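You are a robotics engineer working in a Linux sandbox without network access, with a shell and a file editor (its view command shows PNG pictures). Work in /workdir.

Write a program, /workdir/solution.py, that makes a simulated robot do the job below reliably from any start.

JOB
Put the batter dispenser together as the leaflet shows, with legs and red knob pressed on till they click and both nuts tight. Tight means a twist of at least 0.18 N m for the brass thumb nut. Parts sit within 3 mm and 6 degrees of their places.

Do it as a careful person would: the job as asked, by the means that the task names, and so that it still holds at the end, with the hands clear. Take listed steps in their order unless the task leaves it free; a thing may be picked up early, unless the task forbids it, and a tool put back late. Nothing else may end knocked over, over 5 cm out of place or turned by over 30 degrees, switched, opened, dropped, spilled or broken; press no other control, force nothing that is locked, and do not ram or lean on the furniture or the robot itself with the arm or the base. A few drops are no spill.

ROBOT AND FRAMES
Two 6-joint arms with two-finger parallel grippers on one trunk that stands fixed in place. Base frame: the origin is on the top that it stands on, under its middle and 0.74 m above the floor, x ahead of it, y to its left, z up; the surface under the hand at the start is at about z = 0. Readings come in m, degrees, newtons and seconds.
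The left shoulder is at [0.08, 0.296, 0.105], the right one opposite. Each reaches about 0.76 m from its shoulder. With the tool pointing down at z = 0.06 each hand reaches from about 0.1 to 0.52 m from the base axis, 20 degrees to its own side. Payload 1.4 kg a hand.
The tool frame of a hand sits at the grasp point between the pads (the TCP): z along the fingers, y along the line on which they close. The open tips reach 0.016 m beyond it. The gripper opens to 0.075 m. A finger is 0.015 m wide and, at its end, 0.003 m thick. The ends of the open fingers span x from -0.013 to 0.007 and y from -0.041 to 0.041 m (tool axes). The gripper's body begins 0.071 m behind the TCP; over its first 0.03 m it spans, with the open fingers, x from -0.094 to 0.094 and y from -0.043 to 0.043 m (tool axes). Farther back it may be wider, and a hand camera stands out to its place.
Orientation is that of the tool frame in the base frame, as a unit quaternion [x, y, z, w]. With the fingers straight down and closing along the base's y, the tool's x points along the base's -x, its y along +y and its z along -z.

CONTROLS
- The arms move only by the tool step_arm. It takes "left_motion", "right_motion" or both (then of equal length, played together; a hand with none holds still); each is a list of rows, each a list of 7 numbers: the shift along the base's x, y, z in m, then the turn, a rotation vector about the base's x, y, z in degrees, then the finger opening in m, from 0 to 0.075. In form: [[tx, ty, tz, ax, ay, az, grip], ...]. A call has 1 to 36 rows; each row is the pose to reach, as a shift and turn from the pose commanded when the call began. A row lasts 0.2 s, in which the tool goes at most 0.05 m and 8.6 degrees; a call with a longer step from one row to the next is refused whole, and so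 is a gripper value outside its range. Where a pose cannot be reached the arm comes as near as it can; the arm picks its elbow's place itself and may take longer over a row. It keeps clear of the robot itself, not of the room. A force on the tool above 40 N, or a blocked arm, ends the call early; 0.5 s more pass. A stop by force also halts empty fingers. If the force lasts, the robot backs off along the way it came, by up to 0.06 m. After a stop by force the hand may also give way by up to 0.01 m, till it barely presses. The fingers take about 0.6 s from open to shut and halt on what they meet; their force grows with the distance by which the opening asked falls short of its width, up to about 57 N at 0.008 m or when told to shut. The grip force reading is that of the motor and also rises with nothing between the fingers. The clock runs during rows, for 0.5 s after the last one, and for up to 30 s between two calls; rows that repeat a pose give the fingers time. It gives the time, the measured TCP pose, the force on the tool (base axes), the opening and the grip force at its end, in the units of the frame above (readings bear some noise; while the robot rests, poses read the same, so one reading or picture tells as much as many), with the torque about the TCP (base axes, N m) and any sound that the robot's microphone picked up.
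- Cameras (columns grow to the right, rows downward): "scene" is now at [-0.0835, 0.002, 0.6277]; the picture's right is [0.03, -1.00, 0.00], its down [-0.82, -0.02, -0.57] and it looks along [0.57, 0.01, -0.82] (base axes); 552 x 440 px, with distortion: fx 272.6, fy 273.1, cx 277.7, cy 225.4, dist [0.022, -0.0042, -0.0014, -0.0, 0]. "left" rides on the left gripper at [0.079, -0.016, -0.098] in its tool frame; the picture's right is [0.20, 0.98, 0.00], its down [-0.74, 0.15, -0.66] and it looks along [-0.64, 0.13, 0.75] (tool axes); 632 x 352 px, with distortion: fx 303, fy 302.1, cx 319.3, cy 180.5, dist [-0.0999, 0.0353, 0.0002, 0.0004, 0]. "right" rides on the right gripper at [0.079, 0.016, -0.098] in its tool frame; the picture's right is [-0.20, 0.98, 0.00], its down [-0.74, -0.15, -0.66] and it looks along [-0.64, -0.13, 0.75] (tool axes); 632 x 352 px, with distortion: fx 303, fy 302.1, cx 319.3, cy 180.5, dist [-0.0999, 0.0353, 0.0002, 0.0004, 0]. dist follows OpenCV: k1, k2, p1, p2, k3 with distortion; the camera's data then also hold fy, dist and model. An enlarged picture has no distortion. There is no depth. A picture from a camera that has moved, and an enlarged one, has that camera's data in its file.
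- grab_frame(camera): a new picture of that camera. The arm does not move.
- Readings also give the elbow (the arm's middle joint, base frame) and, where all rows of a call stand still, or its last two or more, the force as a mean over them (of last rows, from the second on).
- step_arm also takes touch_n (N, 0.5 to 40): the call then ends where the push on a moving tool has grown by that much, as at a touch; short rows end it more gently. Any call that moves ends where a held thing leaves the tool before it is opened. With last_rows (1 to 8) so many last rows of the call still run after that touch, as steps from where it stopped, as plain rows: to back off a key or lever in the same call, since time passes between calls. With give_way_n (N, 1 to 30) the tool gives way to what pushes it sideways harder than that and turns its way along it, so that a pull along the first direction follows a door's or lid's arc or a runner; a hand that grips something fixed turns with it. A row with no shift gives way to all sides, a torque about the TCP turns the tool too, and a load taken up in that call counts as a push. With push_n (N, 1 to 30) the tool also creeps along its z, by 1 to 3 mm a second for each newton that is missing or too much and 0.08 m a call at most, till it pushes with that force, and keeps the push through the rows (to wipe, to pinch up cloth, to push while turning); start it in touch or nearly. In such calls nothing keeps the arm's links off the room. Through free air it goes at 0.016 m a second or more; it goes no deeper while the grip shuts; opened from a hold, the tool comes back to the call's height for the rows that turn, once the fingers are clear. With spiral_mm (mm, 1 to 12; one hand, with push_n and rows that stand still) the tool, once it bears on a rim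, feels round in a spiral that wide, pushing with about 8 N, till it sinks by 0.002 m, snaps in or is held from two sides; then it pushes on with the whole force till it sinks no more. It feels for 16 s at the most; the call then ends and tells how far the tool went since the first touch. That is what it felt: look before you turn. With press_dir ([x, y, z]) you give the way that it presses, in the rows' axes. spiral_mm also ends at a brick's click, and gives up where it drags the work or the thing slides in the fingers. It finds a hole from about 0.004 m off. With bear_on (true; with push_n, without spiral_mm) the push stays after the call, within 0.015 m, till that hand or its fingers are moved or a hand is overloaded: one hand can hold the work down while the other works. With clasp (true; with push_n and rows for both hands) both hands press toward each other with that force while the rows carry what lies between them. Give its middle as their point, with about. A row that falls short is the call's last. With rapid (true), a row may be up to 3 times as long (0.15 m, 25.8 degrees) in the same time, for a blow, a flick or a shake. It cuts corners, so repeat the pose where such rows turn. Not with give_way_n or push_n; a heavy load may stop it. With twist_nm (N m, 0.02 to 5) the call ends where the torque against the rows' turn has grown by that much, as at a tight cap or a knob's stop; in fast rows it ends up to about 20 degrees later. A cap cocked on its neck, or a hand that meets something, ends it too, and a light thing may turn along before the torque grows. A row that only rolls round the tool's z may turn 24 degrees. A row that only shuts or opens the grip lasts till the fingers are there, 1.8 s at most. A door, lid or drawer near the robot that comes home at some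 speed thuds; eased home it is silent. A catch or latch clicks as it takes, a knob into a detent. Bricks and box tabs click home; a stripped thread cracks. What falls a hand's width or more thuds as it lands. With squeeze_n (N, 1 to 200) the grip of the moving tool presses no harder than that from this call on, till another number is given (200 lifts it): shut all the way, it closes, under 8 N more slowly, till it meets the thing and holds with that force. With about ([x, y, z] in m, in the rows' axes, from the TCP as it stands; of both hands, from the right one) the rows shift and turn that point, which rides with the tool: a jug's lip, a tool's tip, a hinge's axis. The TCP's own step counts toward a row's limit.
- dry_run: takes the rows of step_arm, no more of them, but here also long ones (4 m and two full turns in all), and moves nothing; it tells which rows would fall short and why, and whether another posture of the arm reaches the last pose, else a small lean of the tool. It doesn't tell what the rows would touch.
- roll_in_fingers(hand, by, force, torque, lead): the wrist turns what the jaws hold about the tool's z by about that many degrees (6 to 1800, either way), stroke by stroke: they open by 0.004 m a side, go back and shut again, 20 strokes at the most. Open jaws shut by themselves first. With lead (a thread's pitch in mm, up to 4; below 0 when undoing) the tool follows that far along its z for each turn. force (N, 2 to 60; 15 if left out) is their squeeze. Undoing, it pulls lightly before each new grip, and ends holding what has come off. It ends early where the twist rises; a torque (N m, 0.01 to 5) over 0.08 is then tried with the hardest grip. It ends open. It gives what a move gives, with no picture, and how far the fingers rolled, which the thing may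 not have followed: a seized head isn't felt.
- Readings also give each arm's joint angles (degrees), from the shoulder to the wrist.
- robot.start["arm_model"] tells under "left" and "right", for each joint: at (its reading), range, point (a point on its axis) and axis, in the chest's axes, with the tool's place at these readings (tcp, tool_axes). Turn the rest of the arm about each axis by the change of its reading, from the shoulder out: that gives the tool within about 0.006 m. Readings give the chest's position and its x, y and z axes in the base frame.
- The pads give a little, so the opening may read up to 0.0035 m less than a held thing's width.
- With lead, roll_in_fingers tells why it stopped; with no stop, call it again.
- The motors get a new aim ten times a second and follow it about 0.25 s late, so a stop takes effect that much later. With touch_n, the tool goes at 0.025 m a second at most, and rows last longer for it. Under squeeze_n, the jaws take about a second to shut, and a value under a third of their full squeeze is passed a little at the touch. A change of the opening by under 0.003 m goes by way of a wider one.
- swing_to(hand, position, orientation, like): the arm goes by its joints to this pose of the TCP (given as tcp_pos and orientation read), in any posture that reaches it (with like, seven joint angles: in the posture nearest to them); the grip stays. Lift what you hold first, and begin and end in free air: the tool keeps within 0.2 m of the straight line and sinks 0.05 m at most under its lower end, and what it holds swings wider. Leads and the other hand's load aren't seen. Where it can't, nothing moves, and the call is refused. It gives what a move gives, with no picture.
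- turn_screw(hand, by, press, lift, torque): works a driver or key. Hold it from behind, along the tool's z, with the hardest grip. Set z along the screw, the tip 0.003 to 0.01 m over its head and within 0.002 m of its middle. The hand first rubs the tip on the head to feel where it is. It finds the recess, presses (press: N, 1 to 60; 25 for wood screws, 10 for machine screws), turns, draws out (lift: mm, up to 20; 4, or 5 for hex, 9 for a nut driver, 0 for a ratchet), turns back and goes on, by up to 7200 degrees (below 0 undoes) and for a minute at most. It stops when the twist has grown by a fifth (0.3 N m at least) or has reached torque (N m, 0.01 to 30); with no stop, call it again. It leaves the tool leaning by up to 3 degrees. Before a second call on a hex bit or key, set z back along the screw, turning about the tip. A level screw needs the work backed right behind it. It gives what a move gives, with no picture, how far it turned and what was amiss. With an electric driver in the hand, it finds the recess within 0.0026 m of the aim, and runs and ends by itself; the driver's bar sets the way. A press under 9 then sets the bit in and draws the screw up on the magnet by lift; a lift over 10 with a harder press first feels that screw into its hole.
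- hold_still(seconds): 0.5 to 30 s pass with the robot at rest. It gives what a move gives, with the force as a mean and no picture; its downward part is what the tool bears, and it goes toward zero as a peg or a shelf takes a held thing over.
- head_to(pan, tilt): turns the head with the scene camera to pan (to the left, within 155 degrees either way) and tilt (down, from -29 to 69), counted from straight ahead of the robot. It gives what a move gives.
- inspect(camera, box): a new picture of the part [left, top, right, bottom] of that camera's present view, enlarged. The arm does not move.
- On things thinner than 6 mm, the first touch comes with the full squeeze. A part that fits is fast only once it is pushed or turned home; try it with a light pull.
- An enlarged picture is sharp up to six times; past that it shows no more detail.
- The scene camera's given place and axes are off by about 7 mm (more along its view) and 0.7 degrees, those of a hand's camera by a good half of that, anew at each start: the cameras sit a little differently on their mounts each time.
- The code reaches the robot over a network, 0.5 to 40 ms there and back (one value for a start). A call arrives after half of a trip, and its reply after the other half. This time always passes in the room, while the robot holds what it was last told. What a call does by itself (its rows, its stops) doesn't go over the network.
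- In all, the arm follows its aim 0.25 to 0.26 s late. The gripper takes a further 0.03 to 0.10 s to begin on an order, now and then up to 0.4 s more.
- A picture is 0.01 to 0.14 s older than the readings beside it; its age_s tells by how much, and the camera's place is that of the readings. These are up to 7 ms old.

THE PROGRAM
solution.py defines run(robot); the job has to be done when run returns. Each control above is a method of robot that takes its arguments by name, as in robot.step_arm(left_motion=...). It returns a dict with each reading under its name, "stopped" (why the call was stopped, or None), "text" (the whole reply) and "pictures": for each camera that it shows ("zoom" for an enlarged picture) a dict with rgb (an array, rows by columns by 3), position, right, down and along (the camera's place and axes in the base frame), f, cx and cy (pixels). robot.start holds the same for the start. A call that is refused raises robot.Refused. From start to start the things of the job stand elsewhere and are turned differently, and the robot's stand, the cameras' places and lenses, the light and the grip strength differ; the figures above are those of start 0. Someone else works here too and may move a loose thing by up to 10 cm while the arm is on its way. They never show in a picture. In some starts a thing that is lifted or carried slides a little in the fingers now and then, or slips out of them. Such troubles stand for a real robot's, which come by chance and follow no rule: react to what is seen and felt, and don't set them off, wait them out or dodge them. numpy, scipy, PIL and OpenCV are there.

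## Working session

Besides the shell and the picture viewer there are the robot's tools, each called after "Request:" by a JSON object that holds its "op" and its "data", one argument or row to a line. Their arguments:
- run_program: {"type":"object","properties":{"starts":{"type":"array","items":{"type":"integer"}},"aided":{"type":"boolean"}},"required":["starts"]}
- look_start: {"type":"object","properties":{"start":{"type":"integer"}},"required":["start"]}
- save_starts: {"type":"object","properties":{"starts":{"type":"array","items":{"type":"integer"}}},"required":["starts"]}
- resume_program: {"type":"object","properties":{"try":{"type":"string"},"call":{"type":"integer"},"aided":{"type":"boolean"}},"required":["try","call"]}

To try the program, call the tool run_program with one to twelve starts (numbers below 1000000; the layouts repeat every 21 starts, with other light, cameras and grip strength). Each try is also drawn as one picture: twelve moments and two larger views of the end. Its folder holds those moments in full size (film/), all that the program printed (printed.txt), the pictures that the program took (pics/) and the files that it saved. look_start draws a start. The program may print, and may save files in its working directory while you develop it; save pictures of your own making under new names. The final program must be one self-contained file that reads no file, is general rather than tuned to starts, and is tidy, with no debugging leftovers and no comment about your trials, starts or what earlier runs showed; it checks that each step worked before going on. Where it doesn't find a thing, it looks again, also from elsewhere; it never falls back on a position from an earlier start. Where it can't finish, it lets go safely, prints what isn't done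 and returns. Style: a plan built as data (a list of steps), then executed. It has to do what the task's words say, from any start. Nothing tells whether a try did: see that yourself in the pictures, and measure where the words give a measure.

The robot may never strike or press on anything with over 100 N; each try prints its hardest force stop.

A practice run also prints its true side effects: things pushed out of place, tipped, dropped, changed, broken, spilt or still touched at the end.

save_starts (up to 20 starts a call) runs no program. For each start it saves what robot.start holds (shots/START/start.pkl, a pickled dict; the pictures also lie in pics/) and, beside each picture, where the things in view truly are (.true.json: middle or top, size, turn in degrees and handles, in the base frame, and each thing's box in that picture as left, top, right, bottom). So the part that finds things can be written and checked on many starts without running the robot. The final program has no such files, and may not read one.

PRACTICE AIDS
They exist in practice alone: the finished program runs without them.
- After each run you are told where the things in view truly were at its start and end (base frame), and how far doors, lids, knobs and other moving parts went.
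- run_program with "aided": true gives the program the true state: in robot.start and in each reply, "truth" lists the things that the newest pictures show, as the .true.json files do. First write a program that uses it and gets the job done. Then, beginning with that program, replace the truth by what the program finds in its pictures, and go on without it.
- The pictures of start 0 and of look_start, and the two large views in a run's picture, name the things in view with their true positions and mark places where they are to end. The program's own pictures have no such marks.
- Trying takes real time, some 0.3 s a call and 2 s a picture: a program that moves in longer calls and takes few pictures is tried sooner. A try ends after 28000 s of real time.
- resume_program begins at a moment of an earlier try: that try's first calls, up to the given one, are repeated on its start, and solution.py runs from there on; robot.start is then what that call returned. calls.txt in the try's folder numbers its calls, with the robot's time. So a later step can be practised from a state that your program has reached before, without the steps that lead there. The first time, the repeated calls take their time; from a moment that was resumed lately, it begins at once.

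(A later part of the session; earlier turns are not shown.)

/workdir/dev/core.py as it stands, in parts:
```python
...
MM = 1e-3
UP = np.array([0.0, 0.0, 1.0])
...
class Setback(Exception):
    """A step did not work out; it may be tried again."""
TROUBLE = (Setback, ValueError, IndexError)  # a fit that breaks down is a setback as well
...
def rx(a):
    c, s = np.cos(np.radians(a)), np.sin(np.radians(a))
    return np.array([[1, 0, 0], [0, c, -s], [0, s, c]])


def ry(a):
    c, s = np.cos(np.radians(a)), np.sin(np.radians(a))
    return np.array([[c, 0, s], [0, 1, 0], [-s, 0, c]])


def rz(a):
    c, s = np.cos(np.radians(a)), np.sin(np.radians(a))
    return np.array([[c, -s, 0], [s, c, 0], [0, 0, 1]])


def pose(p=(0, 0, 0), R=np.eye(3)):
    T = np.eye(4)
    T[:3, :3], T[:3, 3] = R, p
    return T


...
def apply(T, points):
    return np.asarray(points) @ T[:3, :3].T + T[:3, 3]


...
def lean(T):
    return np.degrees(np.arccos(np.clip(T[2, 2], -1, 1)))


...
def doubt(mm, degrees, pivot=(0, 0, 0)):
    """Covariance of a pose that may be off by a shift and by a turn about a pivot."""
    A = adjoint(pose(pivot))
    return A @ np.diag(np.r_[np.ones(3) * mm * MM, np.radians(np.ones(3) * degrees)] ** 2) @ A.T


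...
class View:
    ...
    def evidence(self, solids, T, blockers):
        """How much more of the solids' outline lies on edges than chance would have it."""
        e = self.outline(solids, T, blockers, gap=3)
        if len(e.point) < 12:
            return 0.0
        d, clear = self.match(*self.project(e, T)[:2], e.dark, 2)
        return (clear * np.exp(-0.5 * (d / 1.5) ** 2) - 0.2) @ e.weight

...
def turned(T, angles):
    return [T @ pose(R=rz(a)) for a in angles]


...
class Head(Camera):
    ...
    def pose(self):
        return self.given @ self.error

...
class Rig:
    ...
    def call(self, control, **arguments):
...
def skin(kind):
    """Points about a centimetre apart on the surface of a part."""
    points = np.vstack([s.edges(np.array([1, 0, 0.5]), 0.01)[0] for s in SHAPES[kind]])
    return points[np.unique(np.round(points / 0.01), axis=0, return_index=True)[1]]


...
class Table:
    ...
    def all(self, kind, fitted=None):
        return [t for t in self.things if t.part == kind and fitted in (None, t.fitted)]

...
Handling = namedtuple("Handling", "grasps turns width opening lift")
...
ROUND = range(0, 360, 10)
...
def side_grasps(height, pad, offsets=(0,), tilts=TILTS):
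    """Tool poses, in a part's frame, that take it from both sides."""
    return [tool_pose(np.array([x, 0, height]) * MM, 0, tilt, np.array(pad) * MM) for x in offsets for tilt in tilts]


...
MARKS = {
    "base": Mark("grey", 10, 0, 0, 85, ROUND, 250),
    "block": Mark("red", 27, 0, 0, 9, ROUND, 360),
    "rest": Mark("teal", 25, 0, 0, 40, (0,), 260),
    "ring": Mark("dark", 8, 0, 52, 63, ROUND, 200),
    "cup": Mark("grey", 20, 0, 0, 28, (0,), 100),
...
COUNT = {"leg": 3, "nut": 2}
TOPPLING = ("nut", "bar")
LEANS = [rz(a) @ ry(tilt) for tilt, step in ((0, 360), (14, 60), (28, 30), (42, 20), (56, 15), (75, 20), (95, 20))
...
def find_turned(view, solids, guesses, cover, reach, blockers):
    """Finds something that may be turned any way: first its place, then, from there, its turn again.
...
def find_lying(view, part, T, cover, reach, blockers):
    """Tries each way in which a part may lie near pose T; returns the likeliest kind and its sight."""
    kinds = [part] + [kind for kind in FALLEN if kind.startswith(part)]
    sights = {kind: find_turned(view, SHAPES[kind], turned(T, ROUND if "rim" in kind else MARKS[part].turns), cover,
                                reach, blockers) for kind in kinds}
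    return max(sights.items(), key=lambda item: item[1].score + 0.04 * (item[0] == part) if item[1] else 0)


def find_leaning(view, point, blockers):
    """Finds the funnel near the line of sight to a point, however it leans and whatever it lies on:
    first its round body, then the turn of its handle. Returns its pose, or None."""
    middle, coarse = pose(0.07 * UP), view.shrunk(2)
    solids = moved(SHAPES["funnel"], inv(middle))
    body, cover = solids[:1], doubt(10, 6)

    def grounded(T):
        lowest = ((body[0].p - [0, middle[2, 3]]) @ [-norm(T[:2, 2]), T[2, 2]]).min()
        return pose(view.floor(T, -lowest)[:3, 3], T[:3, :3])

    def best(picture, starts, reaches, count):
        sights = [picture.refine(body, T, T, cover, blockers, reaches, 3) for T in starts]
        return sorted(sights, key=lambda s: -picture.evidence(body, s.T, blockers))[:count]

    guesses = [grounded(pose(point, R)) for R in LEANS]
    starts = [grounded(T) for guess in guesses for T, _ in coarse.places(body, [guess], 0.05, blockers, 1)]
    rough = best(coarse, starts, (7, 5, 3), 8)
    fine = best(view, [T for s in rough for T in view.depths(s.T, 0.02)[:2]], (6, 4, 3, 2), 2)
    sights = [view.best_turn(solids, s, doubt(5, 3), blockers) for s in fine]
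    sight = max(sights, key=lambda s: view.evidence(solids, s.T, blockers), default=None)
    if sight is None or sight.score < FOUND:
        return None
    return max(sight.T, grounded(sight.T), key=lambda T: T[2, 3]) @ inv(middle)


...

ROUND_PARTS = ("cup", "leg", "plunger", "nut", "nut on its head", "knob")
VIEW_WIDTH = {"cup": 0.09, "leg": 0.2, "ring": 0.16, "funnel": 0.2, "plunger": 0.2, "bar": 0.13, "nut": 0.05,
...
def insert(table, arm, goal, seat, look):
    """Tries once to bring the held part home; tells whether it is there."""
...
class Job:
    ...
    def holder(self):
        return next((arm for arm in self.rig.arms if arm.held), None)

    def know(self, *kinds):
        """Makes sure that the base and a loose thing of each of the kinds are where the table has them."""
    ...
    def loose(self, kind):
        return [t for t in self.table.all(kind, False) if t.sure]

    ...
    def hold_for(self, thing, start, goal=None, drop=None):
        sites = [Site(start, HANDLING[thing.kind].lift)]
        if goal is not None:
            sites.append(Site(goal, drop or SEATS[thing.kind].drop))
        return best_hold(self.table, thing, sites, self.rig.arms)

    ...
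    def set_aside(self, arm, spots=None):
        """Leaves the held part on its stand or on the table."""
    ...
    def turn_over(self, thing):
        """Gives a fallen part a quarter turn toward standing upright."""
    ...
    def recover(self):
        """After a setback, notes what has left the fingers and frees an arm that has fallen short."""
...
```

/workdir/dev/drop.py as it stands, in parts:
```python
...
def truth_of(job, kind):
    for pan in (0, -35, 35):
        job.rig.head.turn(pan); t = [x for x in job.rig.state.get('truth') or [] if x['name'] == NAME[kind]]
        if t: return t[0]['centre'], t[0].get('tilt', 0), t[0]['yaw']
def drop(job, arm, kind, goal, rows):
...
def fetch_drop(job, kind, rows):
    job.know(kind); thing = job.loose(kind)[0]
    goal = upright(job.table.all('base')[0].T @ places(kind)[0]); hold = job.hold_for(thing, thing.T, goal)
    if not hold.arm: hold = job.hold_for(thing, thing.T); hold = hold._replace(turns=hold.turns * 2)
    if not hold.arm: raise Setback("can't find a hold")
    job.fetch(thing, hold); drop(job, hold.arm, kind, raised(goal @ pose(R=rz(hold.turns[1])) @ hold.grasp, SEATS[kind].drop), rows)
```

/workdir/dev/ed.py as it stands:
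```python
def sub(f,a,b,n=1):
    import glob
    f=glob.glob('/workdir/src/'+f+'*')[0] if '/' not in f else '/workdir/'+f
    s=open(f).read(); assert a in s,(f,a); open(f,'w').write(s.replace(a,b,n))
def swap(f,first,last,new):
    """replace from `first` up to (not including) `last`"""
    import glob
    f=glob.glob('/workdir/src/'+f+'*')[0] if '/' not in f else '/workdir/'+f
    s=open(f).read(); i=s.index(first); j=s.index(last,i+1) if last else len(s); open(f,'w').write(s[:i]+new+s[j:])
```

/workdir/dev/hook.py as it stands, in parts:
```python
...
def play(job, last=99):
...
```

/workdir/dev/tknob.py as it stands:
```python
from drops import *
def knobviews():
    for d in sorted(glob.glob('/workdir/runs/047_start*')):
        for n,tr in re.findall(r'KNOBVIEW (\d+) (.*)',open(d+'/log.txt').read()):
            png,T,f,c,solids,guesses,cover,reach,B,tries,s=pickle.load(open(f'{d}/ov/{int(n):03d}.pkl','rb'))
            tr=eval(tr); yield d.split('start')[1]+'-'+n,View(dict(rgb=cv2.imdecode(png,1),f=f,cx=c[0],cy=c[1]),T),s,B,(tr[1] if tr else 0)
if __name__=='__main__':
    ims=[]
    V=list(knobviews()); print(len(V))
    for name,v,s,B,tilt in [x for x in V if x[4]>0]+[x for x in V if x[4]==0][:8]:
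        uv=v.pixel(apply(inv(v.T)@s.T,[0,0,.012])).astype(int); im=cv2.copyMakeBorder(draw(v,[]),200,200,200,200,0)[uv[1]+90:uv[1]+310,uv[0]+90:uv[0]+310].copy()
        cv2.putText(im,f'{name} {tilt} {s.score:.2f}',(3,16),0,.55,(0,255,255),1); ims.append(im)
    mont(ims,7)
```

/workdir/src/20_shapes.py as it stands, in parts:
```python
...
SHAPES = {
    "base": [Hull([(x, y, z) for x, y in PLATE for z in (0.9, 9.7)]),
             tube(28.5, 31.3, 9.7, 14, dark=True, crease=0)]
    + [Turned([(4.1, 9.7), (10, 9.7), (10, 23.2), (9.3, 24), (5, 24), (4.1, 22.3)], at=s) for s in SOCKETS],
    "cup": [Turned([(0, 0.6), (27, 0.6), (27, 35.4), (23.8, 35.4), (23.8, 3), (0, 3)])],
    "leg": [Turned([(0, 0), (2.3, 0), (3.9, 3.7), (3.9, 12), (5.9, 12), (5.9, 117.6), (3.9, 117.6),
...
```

```bash
cd /workdir && sed -n 165,260p src/20_shapes.py; grep -n "def tool_pose" -A12 src/10_geometry.py; cat dev/ed.py; cat build.py
```

```text
SOCKETS = [70 * rz(a)[:2, 0] for a in (90, 205, 335)]
STUDS = [(0, 61), (0, -61)]
BLOCK_HOLES = (-72, -24, 24, 72)
PLATE = [(70.5 * np.sign(rz(q + 45)[0, 0]) + 15.1 * rz(q + a)[0, 0],
          66.5 * np.sign(rz(q + 45)[1, 0]) + 15.1 * rz(q + a)[1, 0] + 10)
         for q in (0, 90, 180, 270) for a in range(0, 91, 15)]

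SHAPES = {
    "base": [Hull([(x, y, z) for x, y in PLATE for z in (0.9, 9.7)]),
             tube(28.5, 31.3, 9.7, 14, dark=True, crease=0)]
    + [Turned([(4.1, 9.7), (10, 9.7), (10, 23.2), (9.3, 24), (5, 24), (4.1, 22.3)], at=s) for s in SOCKETS],
    "cup": [Turned([(0, 0.6), (27, 0.6), (27, 35.4), (23.8, 35.4), (23.8, 3), (0, 3)])],
    "leg": [Turned([(0, 0), (2.3, 0), (3.9, 3.7), (3.9, 12), (5.9, 12), (5.9, 117.6), (3.9, 117.6),
                    (3.9, 126.3), (2.3, 130), (0, 130)], crease=0.2, ends=3)],
    "ring": [tube(53.2, 61.8, 0.6, 11.3, dark=True), box((62, 75.8), (-15.8, 15.8), (0.6, 11.5), dark=True)]
    + [tube(4.6, 10.2, 0.4, 11.7, at=s, dark=True) for s in SOCKETS]
    + [Hull([(x, s * y, z) for x in (62, 75.8)
             for y, z in ((10.2, 11.5), (15.8, 11.5), (15.8, 28), (13, 28), (10.2, 24.5))], dark=True)
       for s in (1, -1)],
    "funnel": [Turned([(7, 3), (10.5, 3), (10.5, 18), (51.6, 60), (51.6, 74), (59.2, 74), (59.2, 76), (51.6, 76),
                       (51.6, 115), (51.1, 115), (51.1, 61.2), (7, 18.5)], crease=0.4),
               box((51.6, 81.5), (-9.1, 9.1), (82, 93.6), weight=0.5),
               Hull([(x, s * y, z) for x in (81.5, 145.5) for s in (1, -1)
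                     for y, z in ((7.2, 79.2), (9.3, 81.3), (9.3, 94.2), (7.2, 96.3))], dark=True, crease=0)]
    + [box((-9.8, 9.8), (np.sign(y) * 51.6, np.sign(y) * 71), (110.3, 115)) for _, y in STUDS]
    + [Turned([(0, 115), (2.85, 115), (2.85, 136.1), (1.9, 137), (0, 137)], at=s, weight=1.5) for s in STUDS],
    "plunger": [Turned([(0, 0), (3, 0), (4.9, 4), (4.9, 18), (9.9, 18), (9.9, 28), (4.95, 33.3), (4.95, 137.6),
                        (3, 137.6), (3, 145.8), (1.3, 148), (0, 148)], crease=0.2, ends=3)],
    "bar": [box((-71, 71), (-9.8, 9.8), (0.1, 10.1), dark=True), bore(5.4, 10.1)]
    + [bore(3.5, 10.1, at=(y, 0)) for _, y in STUDS],
    "nut": [Turned([(3.15, 0.8), (4.2, 0), (9.1, 0), (9.1, 1.9), (12.7, 2.9), (12.7, 12.8), (3.15, 12.8)])],
    "knob": [Turned([(0, 1.4), (3.1, 1.4), (4.4, 0), (8.6, 0), (12.7, 3), (14.8, 8), (15, 13), (14.8, 18),
                     (12.9, 22), (8.2, 25), (0, 25)], crease=0), bore(3.1, 1.3)],
    "block": [box((-100, 100), (-28, 28), (0, 22))],
    "rest": [Turned([(54, 0), (64, 0), (64, 3), (58, 3), (58, 74), (54, 74)])],
    "leaflet": [Hull([(x, y + d, z) for x in (-210, 210) for y, z in ((-96, 1), (52, 265)) for d in (0, 2)]),
                Hull([(x, y, z) for x in (-200, 200) for y, z in ((-85, 0), (96, 0), (58, 250))], weight=0)],
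}
# A part that has slipped out of the fingers may lie in another way, which counts as a kind of its own:
# how the part then lies, and how it is to be laid down so that it falls on by a quarter turn.
Fallen = namedtuple("Fallen", "lies tipped")
FALLEN = {
    "nut on its head": Fallen(pose(UP * 12.8 * MM, rx(180)), pose(UP * 12.5 * MM, ry(80))),
    "nut on its rim": Fallen(pose([0, 7.5 * MM, 12.7 * MM], rx(90)), pose(UP * 3.3 * MM, rx(-45))),
    "knob on its head": Fallen(pose(UP * 25 * MM, rx(180)), pose(UP * 14.5 * MM, ry(85))),
    "knob on its side": Fallen(pose([-12.5 * MM, 0, 15 * MM], ry(90)), pose(UP * 9.5 * MM, ry(-70))),
    "bar on its side": Fallen(pose([0, 5.1 * MM, 9.8 * MM], rx(90)), pose(UP * 3.5 * MM, rx(-45))),
}
SHAPES |= {kind: moved(SHAPES[kind.split()[0]], fallen.lies) for kind, fallen in FALLEN.items()}


def fingers(opening):
    """Both fingers in the tool frame, each a slim tip on a thick root."""
    solids = []
    for side in (1, -1):
        tip, waist, root = ([(x, side * (opening / MM / 2 + y), z) for x, y, z in section] for section in (
            ((6.3, 0, 14.3), (-4.4, 0, 14.2), (6.8, 2.7, 15.2), (-3, 2.7, 14.2)),
            ((6.5, 0, -12.8), (-27.3, 0, -12.8), (6.8, 7.7, -12.8), (-20, 6, -12.8)),
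            ((6.9, 0, -58), (-65.6, 0, -58), (6.8, 26.6, -58), (-50, 20, -58))))
        solids += [Hull(tip + waist, dark=True, crease=0), Hull(waist + root, dark=True, crease=0)]
    return solids


PALM = box((-60, 8), (-45, 45), (-110, -63.5), weight=0)


def ball_row(first, last, count):
    return np.linspace(first, last, count) * MM


def placed(T, balls):
    return np.hstack([apply(T, balls[:, :3]), balls[:, 3:]])


# Balls that fill the robot's links, each in the frame of its link; the finger's y counts from its pad.
FINGER_BALLS = np.vstack([ball_row((5, 1.6, 13.8, 1.8), (3, 3.8, -13, 4), 6),
                          ball_row((-3, 1.6, 13.4, 1.8), (-23, 3.3, -13, 3.5), 7),
                          ball_row((-4, 2.5, 2, 2.5), (-10, 3.5, -13, 3.5), 3),
                          ball_row((1, 6, -22, 6.5), (-5, 13, -54, 13), 4),
                          ball_row((-14, 5.5, -22, 5.5), (-29, 12, -54, 12), 4),
                          ball_row((-29, 5, -22, 5), (-54, 11, -54, 11), 4),
                          ball_row((-72, 11, -64, 13), (-84, 11, -68, 12), 2)])
HAND_BALLS = np.vstack([ball_row((-76, y, -84, 20), (-12, y, -84, 20), 4) for y in (-26, 0, 26)]
                       + [ball_row((-44, 0, -112, 31), (-44, 0, -170, 31), 3)])
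CAMERA_BALLS = np.vstack([ball_row((79, -16, -98, 13), (88, -18, -109, 14), 2),
                          ball_row((66, -14, -116, 10), (0, -5, -138, 10), 5)])
LINK_BALLS = (ball_row((0, 0, 60, 45), (0, 0, 264, 55), 5),
              ball_row((-55, 0, 40, 50), (-60, 0, 245, 42), 6),
              np.array([(0, 0, 30, 40), (-45, 0, 60, 36), (-78, 0, 74, 44)]) * MM)
FEET = [tube(0, 50, 0, 60, at=(-5, 0), weight=0)] \
    + [tube(0, 48, 0, 140, at=(60, y), weight=0) for y in (300, -300)] \
    + [box((10, 92), (y - 102, y + 102), (0, 6), weight=0) for y in (300, -300)]
MAST = Hull([(x + dx, y, z) for x, z in ((0, 60), (-170, 620)) for dx in (-22, 22) for y in (-22, 22)], weight=0)
WALL = box((730, 800), (-1000, 1000), (0, 1000), weight=0)


177:def tool_pose(point, azimuth, tilt, pad=(0, 0, 0)):
178-    """Tool tilted from straight down toward an azimuth, jaws level, with its spot `pad` at `point`."""
179-    return pose(point, rz(azimuth) @ ry(180 - tilt)) @ pose(-np.asarray(pad, float))
180-
181-
def sub(f,a,b,n=1):
    import glob
    f=glob.glob('/workdir/src/'+f+'*')[0] if '/' not in f else '/workdir/'+f
    s=open(f).read(); assert a in s,(f,a); open(f,'w').write(s.replace(a,b,n))
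def swap(f,first,last,new):
    """replace from `first` up to (not including) `last`"""
    import glob
    f=glob.glob('/workdir/src/'+f+'*')[0] if '/' not in f else '/workdir/'+f
    s=open(f).read(); i=s.index(first); j=s.index(last,i+1) if last else len(s); open(f,'w').write(s[:i]+new+s[j:])
import glob,sys
core=''.join(open(f).read() for f in sorted(glob.glob('/workdir/src/*.py'))).rstrip()+'\n'
open('/workdir/dev/core.py','w').write(core)
if sys.argv[1:]==['final']: open('/workdir/solution.py','w').write(core)
elif len(sys.argv)>1:
    head="import sys; sys.path.insert(0,'/workdir/dev')\nimport core\nfrom core import *\n"
    open('/workdir/solution.py','w').write(head+''.join('\n\n'+open('/workdir/dev/'+a+'.py').read() for a in sys.argv[1:]))
```

```bash
cd /workdir && python3 build.py >/dev/null && cat > dev/tknob3.py <<'E'
from tknob import *
for name,v,s,B,tilt in sorted(knobviews(),key=lambda x:-x[4]):
    cover=doubt((5,5,3),(.5,.5,5)); out=[]
    for kind in ('knob','knob on its head','knob on its side'):
        g=find_turned(v,SHAPES[kind],turned(s.T,ROUND if 'side' in kind else (0,)),cover,.015,B)
        out.append((v.evidence(SHAPES[kind],g.T,B),g.score,kind,g) if g else (0,0,kind,None))
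    print(name,tilt,[(round(o[0]),round(float(o[1]),2)) for o in out], 'head-up %.2f side-up %.2f'%(out[1][1]-out[0][1],out[2][1]-out[0][1]),flush=True)
E
cd dev && time python3 tknob3.py
```

```text
15-42 180 [(93, 0.73), (123, 0.75), (66, 0.54)] head-up 0.02 side-up -0.19
7-38 180 [(98, 0.68), (120, 0.76), (66, 0.48)] head-up 0.08 side-up -0.20
9-53 180 [(106, 0.82), (133, 0.8), (71, 0.58)] head-up -0.02 side-up -0.24
9-48 106 [(69, 0.54), (0, 0.0), (65, 0.54)] head-up -0.54 side-up -0.00
15-51 90 [(0, 0.0), (0, 0.0), (85, 0.64)] head-up 0.00 side-up 0.64
11-32 0 [(102, 0.81), (92, 0.58), (72, 0.58)] head-up -0.23 side-up -0.23
12-44 0 [(104, 0.8), (90, 0.57), (55, 0.48)] head-up -0.22 side-up -0.32
15-32 0 [(99, 0.77), (88, 0.54), (63, 0.52)] head-up -0.23 side-up -0.25
15-37 0 [(103, 0.8), (98, 0.61), (68, 0.55)] head-up -0.18 side-up -0.25
19-32 0 [(93, 0.72), (85, 0.56), (67, 0.56)] head-up -0.16 side-up -0.16
19-37 0 [(91, 0.72), (93, 0.58), (66, 0.55)] head-up -0.14 side-up -0.17
19-42 0 [(103, 0.74), (105, 0.61), (78, 0.57)] head-up -0.13 side-up -0.17
4-32 0 [(100, 0.8), (96, 0.59), (71, 0.6)] head-up -0.20 side-up -0.20
4-37 0 [(106, 0.77), (85, 0.52), (55, 0.49)] head-up -0.25 side-up -0.28
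4-42 0 [(98, 0.74), (85, 0.54), (52, 0.49)] head-up -0.20 side-up -0.26
5-32 0 [(94, 0.69), (80, 0.52), (58, 0.48)] head-up -0.17 side-up -0.21
5-37 0 [(95, 0.69), (89, 0.53), (76, 0.56)] head-up -0.15 side-up -0.13
5-42 0 [(98, 0.69), (93, 0.54), (70, 0.53)] head-up -0.15 side-up -0.17
5-47 0 [(106, 0.8), (89, 0.56), (59, 0.49)] head-up -0.23 side-up -0.31
6-32 0 [(96, 0.74), (94, 0.6), (67, 0.56)] head-up -0.14 side-up -0.18
7-33 0 [(108, 0.79), (87, 0.54), (61, 0.54)] head-up -0.25 side-up -0.25
7-43 0 [(107, 0.8), (94, 0.59), (59, 0.52)] head-up -0.21 side-up -0.28
7-48 0 [(106, 0.8), (96, 0.59), (56, 0.52)] head-up -0.21 side-up -0.27
8-33 0 [(101, 0.78), (88, 0.57), (59, 0.56)] head-up -0.20 side-up -0.22
9-43 0 [(97, 0.76), (86, 0.56), (65, 0.53)] head-up -0.20 side-up -0.23
real	1m14.952s
user	1m14.798s
sys	0m0.264s
```

```bash
cd /workdir && cat > /tmp/p.py <<'E'
import sys; sys.path.insert(0,'/workdir/dev')
from ed import *
swap('20','# A part that has slipped out of the fingers may lie','SHAPES |=','''# A part that has slipped out of the fingers may lie in another way, which counts as a kind of its own:
# how the part then lies, how it is to be laid down so that it falls on by a quarter turn, and what is
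# added to the score of that shape when it is weighed against the upright one.
Fallen = namedtuple("Fallen", "lies tipped favour")
FALLEN = {
    "nut on its head": Fallen(pose(UP * 12.8 * MM, rx(180)), pose(UP * 12.5 * MM, ry(80)), -0.04),
    "nut on its rim": Fallen(pose([0, 7.5 * MM, 12.7 * MM], rx(90)), pose(UP * 3.3 * MM, rx(-45)), -0.04),
    "knob on its head": Fallen(pose(UP * 25 * MM, rx(180)), pose(UP * 13.5 * MM, ry(84)), 0.06),
    "knob on its side": Fallen(pose([-12.5 * MM, 0, 15 * MM], ry(90)), pose(UP * 9.5 * MM, ry(-70)), 0.02),
    "bar on its side": Fallen(pose([0, 5.1 * MM, 9.8 * MM], rx(90)), pose(UP * 3.5 * MM, rx(-45)), -0.04),
}
''')
swap('60','    "knob on its head"','    "bar on its side"','''    "knob on its head": Handling(side_grasps(13, (0, 0, 8), tilts=(45, 49)), ROUND, 0.030, 0.048, 0.015),
    "knob on its side": Handling([pose(R=rz(180)) @ T for T in side_grasps(15, (0, 0, 8), tilts=(34, 40, 45, 49))]
                                 + side_grasps(15, (0, 0, 8), tilts=(-24, -30)), (0,), 0.030, 0.048, 0.015),
''')
sub('70','TOPPLING = ("nut", "bar")','TOPPLING = ("nut", "bar", "knob")')
swap('70','    kinds = [part] + [kind for kind in FALLEN','\n\ndef find_leaning','''    favours = {part: 0} | {kind: fallen.favour for kind, fallen in FALLEN.items() if kind.startswith(part)}
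    sights = {kind: find_turned(view, SHAPES[kind], turned(T, ROUND if kind in ROLLING else MARKS[part].turns), cover,
                                reach, blockers) for kind in favours}
    return max(sights.items(), key=lambda item: item[1].score + favours[item[0]] if item[1] else 0)
''')
sub('70','TOPPLING = ("nut", "bar", "knob")\n','TOPPLING = ("nut", "bar", "knob")\nROLLING = ("nut on its rim", "knob on its side")\n')
sub('80','"nut on its head", "knob")','"nut on its head", "knob", "knob on its head")')
E
python3 /tmp/p.py && python3 build.py && cd dev && cat > /tmp/t.py <<'E'
import sys; sys.path.insert(0,'/workdir/dev')
from core import *
for k,f in FALLEN.items():
    p=apply(f.tipped,skin(k)); print(k,'lowest',round(p[:,2].min()*1e3,1),'lean after',round(lean(f.tipped@f.lies)))
E
python3 /tmp/t.py; cat hook.py | head -120; grep -n "def skin" -A14 ../src/*.py
```

```text
nut on its head lowest -0.0 lean after 100
nut on its rim lowest 0.7 lean after 45
knob on its head lowest -0.5 lean after 96
knob on its side lowest 0.8 lean after 20
bar on its side lowest -0.0 lean after 45
# ---- development hook
import os, pickle, time
np.set_printoptions(precision=2, suppress=True, linewidth=170)
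DEV = dict(calls=0, n=0, rig=None, tag='')
os.makedirs('ov', exist_ok=True)
LOG = open('log.txt', 'w')
def log(*a): print(f"[{DEV['calls']} {DEV['rig'].state['time_s']:.0f}s]", *a, file=LOG, flush=True)
def mm(d): return np.r_[np.asarray(d)[:3] * 1e3, np.asarray(d)[3:]]
def kindof(solids):
    if solids and solids[0].__class__ is Hull and len(solids) > 1 and not any(solids is v for v in SHAPES.values()): return f'grp{len(solids)}'
    for k, v in SHAPES.items():
        if solids is v: return k
    return f'{len(solids)}solids'
_call = Rig.call
def call(self, control, **a):
    DEV['rig'] = self; r = _call(self, control, **a); DEV['calls'] += 1
    if control == 'inspect': DEV['cam'] = a['camera']
    extra = {k: v for k, v in r.items() if not k.startswith(('left_', 'right_', 'chest', 'head pan')) and k not in ('pictures', 'text', 'truth', 'time_s', 'stopped', 'stops so far') and 'joints allow' not in k and 'it has an f' not in k}
    if r.get('truth'): DEV.setdefault('truth', {})[DEV['calls']] = r['truth']
    if extra or r['stopped']: log('   reply', control, r['stopped'], extra)
    return r
Rig.call = call
_locate = View.locate
def snap(view, solids, T, blockers, label):
    DEV['n'] += 1
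    im = (255 * (view.rgb[..., ::-1] / 255) ** .75).astype(np.uint8).copy()
    e = view.outline(solids, T, blockers)
    if len(e.point):
        uv, n, _ = view.project(e, T); d, q = view.match(uv, n, e.dark, 2)
        for p, a, b in zip(uv, d, q):
            x, y = int(p[0]), int(p[1]); im[y:y + 2, x:x + 2] = (0, 255, 0) if b > .3 and abs(a) < 1.2 else (0, 0, 255)
    name = f"{DEV['n']:03d} {getattr(view, 'cam', '?')} {kindof(solids)} {label}"
    cv2.putText(im, name, (3, 16), 0, .55, (0, 255, 255), 2); cv2.imwrite(f"ov/{DEV['n']:03d}.jpg", im)
    return name, e
def locate(self, solids, guesses, cover, reach, blockers=(), tries=3):
    s = _locate(self, solids, guesses, cover, reach, blockers, tries)
    name, e = snap(self, solids, s.T, blockers, f'{s.score:.2f}')
    c = e.point.mean(0) if len(e.point) else np.zeros(3)
    log('   see', name, len(e.point), f1(mm(between(guesses[0] @ pose(c), s.T @ pose(c)))))
    pickle.dump((cv2.imencode('.png', self.rgb)[1], self.T, self.f, self.centre, solids, guesses, cover, reach, blockers, tries, s), open(f"ov/{DEV['n']:03d}.pkl", 'wb')) if DEV.get('keep') else 0
    return s
View.locate = locate
def checkpoint(job, name):
    rig = job.rig; robot, rig.robot = rig.robot, None; pics = rig.state.pop('pictures', None)
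    pickle.dump((job, DEV['calls'], DEV['n']), open(f'{name}.pkl', 'wb')); rig.robot = robot; log('checkpoint', name, DEV['calls'])
def restore(robot, path):
    job, DEV['calls'], DEV['n'] = pickle.load(open(path, 'rb')); job.rig.robot = robot; job.rig.state.update(robot.start); DEV['rig'] = job.rig
    return job
def f1(v, n=1): return '(' + ' '.join(f'{x:.{n}f}' for x in v) + ')'
def st(arm):
    g = DEV.get('goal'); d = f1(mm(between(g, arm.tool() @ arm.grip))) if g is not None and arm.held else ''
    return f"{d} F{f1(arm.value('wrist_force'))} M{f1(arm.value('ft_torque'), 2)} a-r{f1(mm(between(arm.read, arm.aim))[:3])} w{arm.value('gripper_width') * 1e3:.1f}"
def wrapfn(name, before=None, after=None, owner=core):
    f = getattr(owner, name)
    def g(*a, **k):
        b = before(*a, **k) if before else None
        r = f(*a, **k)
        if after: after(r, b, *a, **k)
        return r
    setattr(owner, name, g)
    if owner is core: globals()[name] = g
def setgoal(g): DEV['goal'] = g
wrapfn('send', after=lambda r, b, arm, poses, *a, **k: log('  mv', len(poses), st(arm)) if DEV.get('goal') is not None else 0, owner=Arm)
wrapfn('line_up', before=lambda t, arm, goal, *a: setgoal(goal))
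wrapfn('release', before=lambda arm: setgoal(None))
wrapfn('measure', before=lambda t, arm, *a: arm.grip, after=lambda r, b, t, arm, *a: log('measured', r, st(arm).split('F')[0], 'slid', f1(mm(between(b, arm.grip))), 'local', f1(mm(between(inv(arm.local) @ arm.tool(), arm.tool())))))
wrapfn('fetch', before=lambda j, th, h: log('HOLD', th.kind, f'{h.merit:.2f}', h.arm.name, f'{tilt_of(h.grasp):.0f}', h.turns, f1(th.T[:3, 3] * 1e3, 0)),
       after=lambda r, b, j, th, h: log('picked', st(h.arm), 'off', f1(mm(between(inv(pose(R=rz(h.turns[0])) @ h.grasp), h.arm.grip)))), owner=Job)
wrapfn('put_by', before=lambda j, th, *a: log('PUTBY', th.kind), after=lambda r, b, j, th, *a: log('put by', r, f1(th.T[:3, 3] * 1e3, 0)), owner=Job)
wrapfn('take_over', before=lambda t, g, h: log('TAKEOVER', h.arm.name, f'{h.merit:.2f} {tilt_of(h.grasp):.0f}'), after=lambda r, b, t, g, h: log('taken', st(h.arm)))
wrapfn('widest_swing', after=lambda r, b, *a: log('SWING', r[0].name, r[2], round(90 - lean(r[1]) + 90)))
wrapfn('miss', before=lambda t, th: log('MISS', th.kind), owner=Table)
wrapfn('follow', after=lambda r, b, arm, *a, **k: log('stroke', r, st(arm)) if 'twist_nm' in k else 0, owner=Arm)
_init = Setback.__init__
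def sinit(self, *a): _init(self, *a); log('SETBACK', *a); setgoal(None); pickle.dump(DEV.get('truth'), open('truth.pkl', 'wb'))
Setback.__init__ = sinit
wrapfn('find_standing', after=lambda r, b, t, th, *a: log('placed', None if r is None else f1(mm(between(th.T, r)))))
wrapfn('enter', after=lambda r, b, arm, g, e: log('entered', r, f'{(height(arm, g) - e) * 1e3:.1f}'))
_look = Camera.look
def look(self, *a):
    v = _look(self, *a); v.cam = self.name; return v
Camera.look = look
def play(job, last=99):
    DEV['keep'] = 1; DEV['rig'] = job.rig; attempts = Counter()
    while left := [step for step in PLAN[:last] if job.count(step.what) < step.count]:
        step = left[0]; i = PLAN.index(step); attempts[step] += 1
        if attempts[step] == 1: log('STEP', i, step.title)
        if attempts[step] > ATTEMPTS: print('FAILED', i); checkpoint(job, 'fail'); job.give_up(); return
        try: step.action(job, step.what); checkpoint(job, f's{i}')
        except TROUBLE as e: print(i, str(e)[:70]); import traceback; log(traceback.format_exc()) if not isinstance(e, Setback) else 0; job.recover(); checkpoint(job, f'x{DEV["calls"]}')
    print('DONE')
def resume(robot, path):
    job = restore(robot, '/workdir/runs/' + path + '.pkl')
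    for a in job.rig.arms: a.read = a.reading()
    for t in job.table.things: t.__dict__.setdefault('part', t.kind); t.__dict__.setdefault('strayed', False)
    for a in job.rig.arms: a.__dict__.setdefault('trail', []); a.__dict__.setdefault('balked', False)
    return job
../src/50_table.py:22:def skin(kind):
../src/50_table.py-23-    """Points about a centimetre apart on the surface of a part."""
../src/50_table.py-24-    points = np.vstack([s.edges(np.array([1, 0, 0.5]), 0.01)[0] for s in SHAPES[kind]])
../src/50_table.py-25-    return points[np.unique(np.round(points / 0.01), axis=0, return_index=True)[1]]
../src/50_table.py-26-
../src/50_table.py-27-
../src/50_table.py-28-def gaps(balls, solids, far=0.06):
../src/50_table.py-29-    """Distance, up to `far`, from each ball to the nearest of the solids."""
../src/50_table.py-30-    flat = balls.reshape(-1, 4)
../src/50_table.py-31-    gap = np.full(len(flat), far)
../src/50_table.py-32-    for s in solids:
../src/50_table.py-33-        near = ((flat[:, :3] - s.centre) ** 2).sum(1) < (s.radius + flat[:, 3] + gap.clip(0)) ** 2
../src/50_table.py-34-        if near.any():
../src/50_table.py-35-            gap[near] = np.minimum(gap[near], s.distance(flat[near, :3]) - flat[near, 3])
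../src/50_table.py-36-    return gap.reshape(balls.shape[:-1])
```

```bash
cd /workdir && python3 - <<'E'
import sys; sys.path.insert(0,'dev')
from ed import *
sub('dev/drop.py',"""    if not hold.arm: hold = job.hold_for(thing, thing.T); hold = hold._replace(turns=hold.turns * 2)
    if not hold.arm: raise Setback("can't find a hold")
""","""    if not hold.arm:
        hold = job.hold_for(thing, thing.T)
        if not hold.arm: raise Setback("can't find a hold")
        hold = hold._replace(turns=hold.turns * 2)
""")
sub('dev/drop.py',"    job.know(kind); thing = job.loose(kind)[0]\n","    job.know(kind); thing = job.loose(kind)[0]\n    if thing.kind in FALLEN: return job.turn_over(thing) or 'turned'\n")
E
cat > dev/e10.py <<'E'
def run(robot):
    job = Job(robot); table = job.table; play(job, 1); rng = np.random.default_rng(int(abs(table.all('base')[0].T[0, 3]) * 1e6)); DEV['ft'] = None
    drops = turns = 0
    for n in range(9):
        try:
            if job.holder(): job.set_aside(job.holder()); print('aside', end='; '); continue
            job.know('knob'); kind = job.loose('knob')[0].kind
            if kind == 'knob' and (turns or drops >= 4):
                t = truth_of(job, 'knob'); print('END up; true', t and t[1]); return
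            if fetch_drop(job, 'knob', int(rng.integers(6, 12))):
                turns += 1; job.rig.call('hold_still', seconds=2.0); t = truth_of(job, 'knob'); log('TRUTH after turn', t); print(kind[-4:], '->', t and t[1], end='; ')
            else:
                drops += 1; print('drop', DEV['ft'] and DEV['ft'][1], end='; ')
        except TROUBLE as e:
            print(str(e)[:34], end='; '); job.recover()
            if "can't find" in str(e): break
E
python3 build.py hook drop e10
```

```text
(no output)
```

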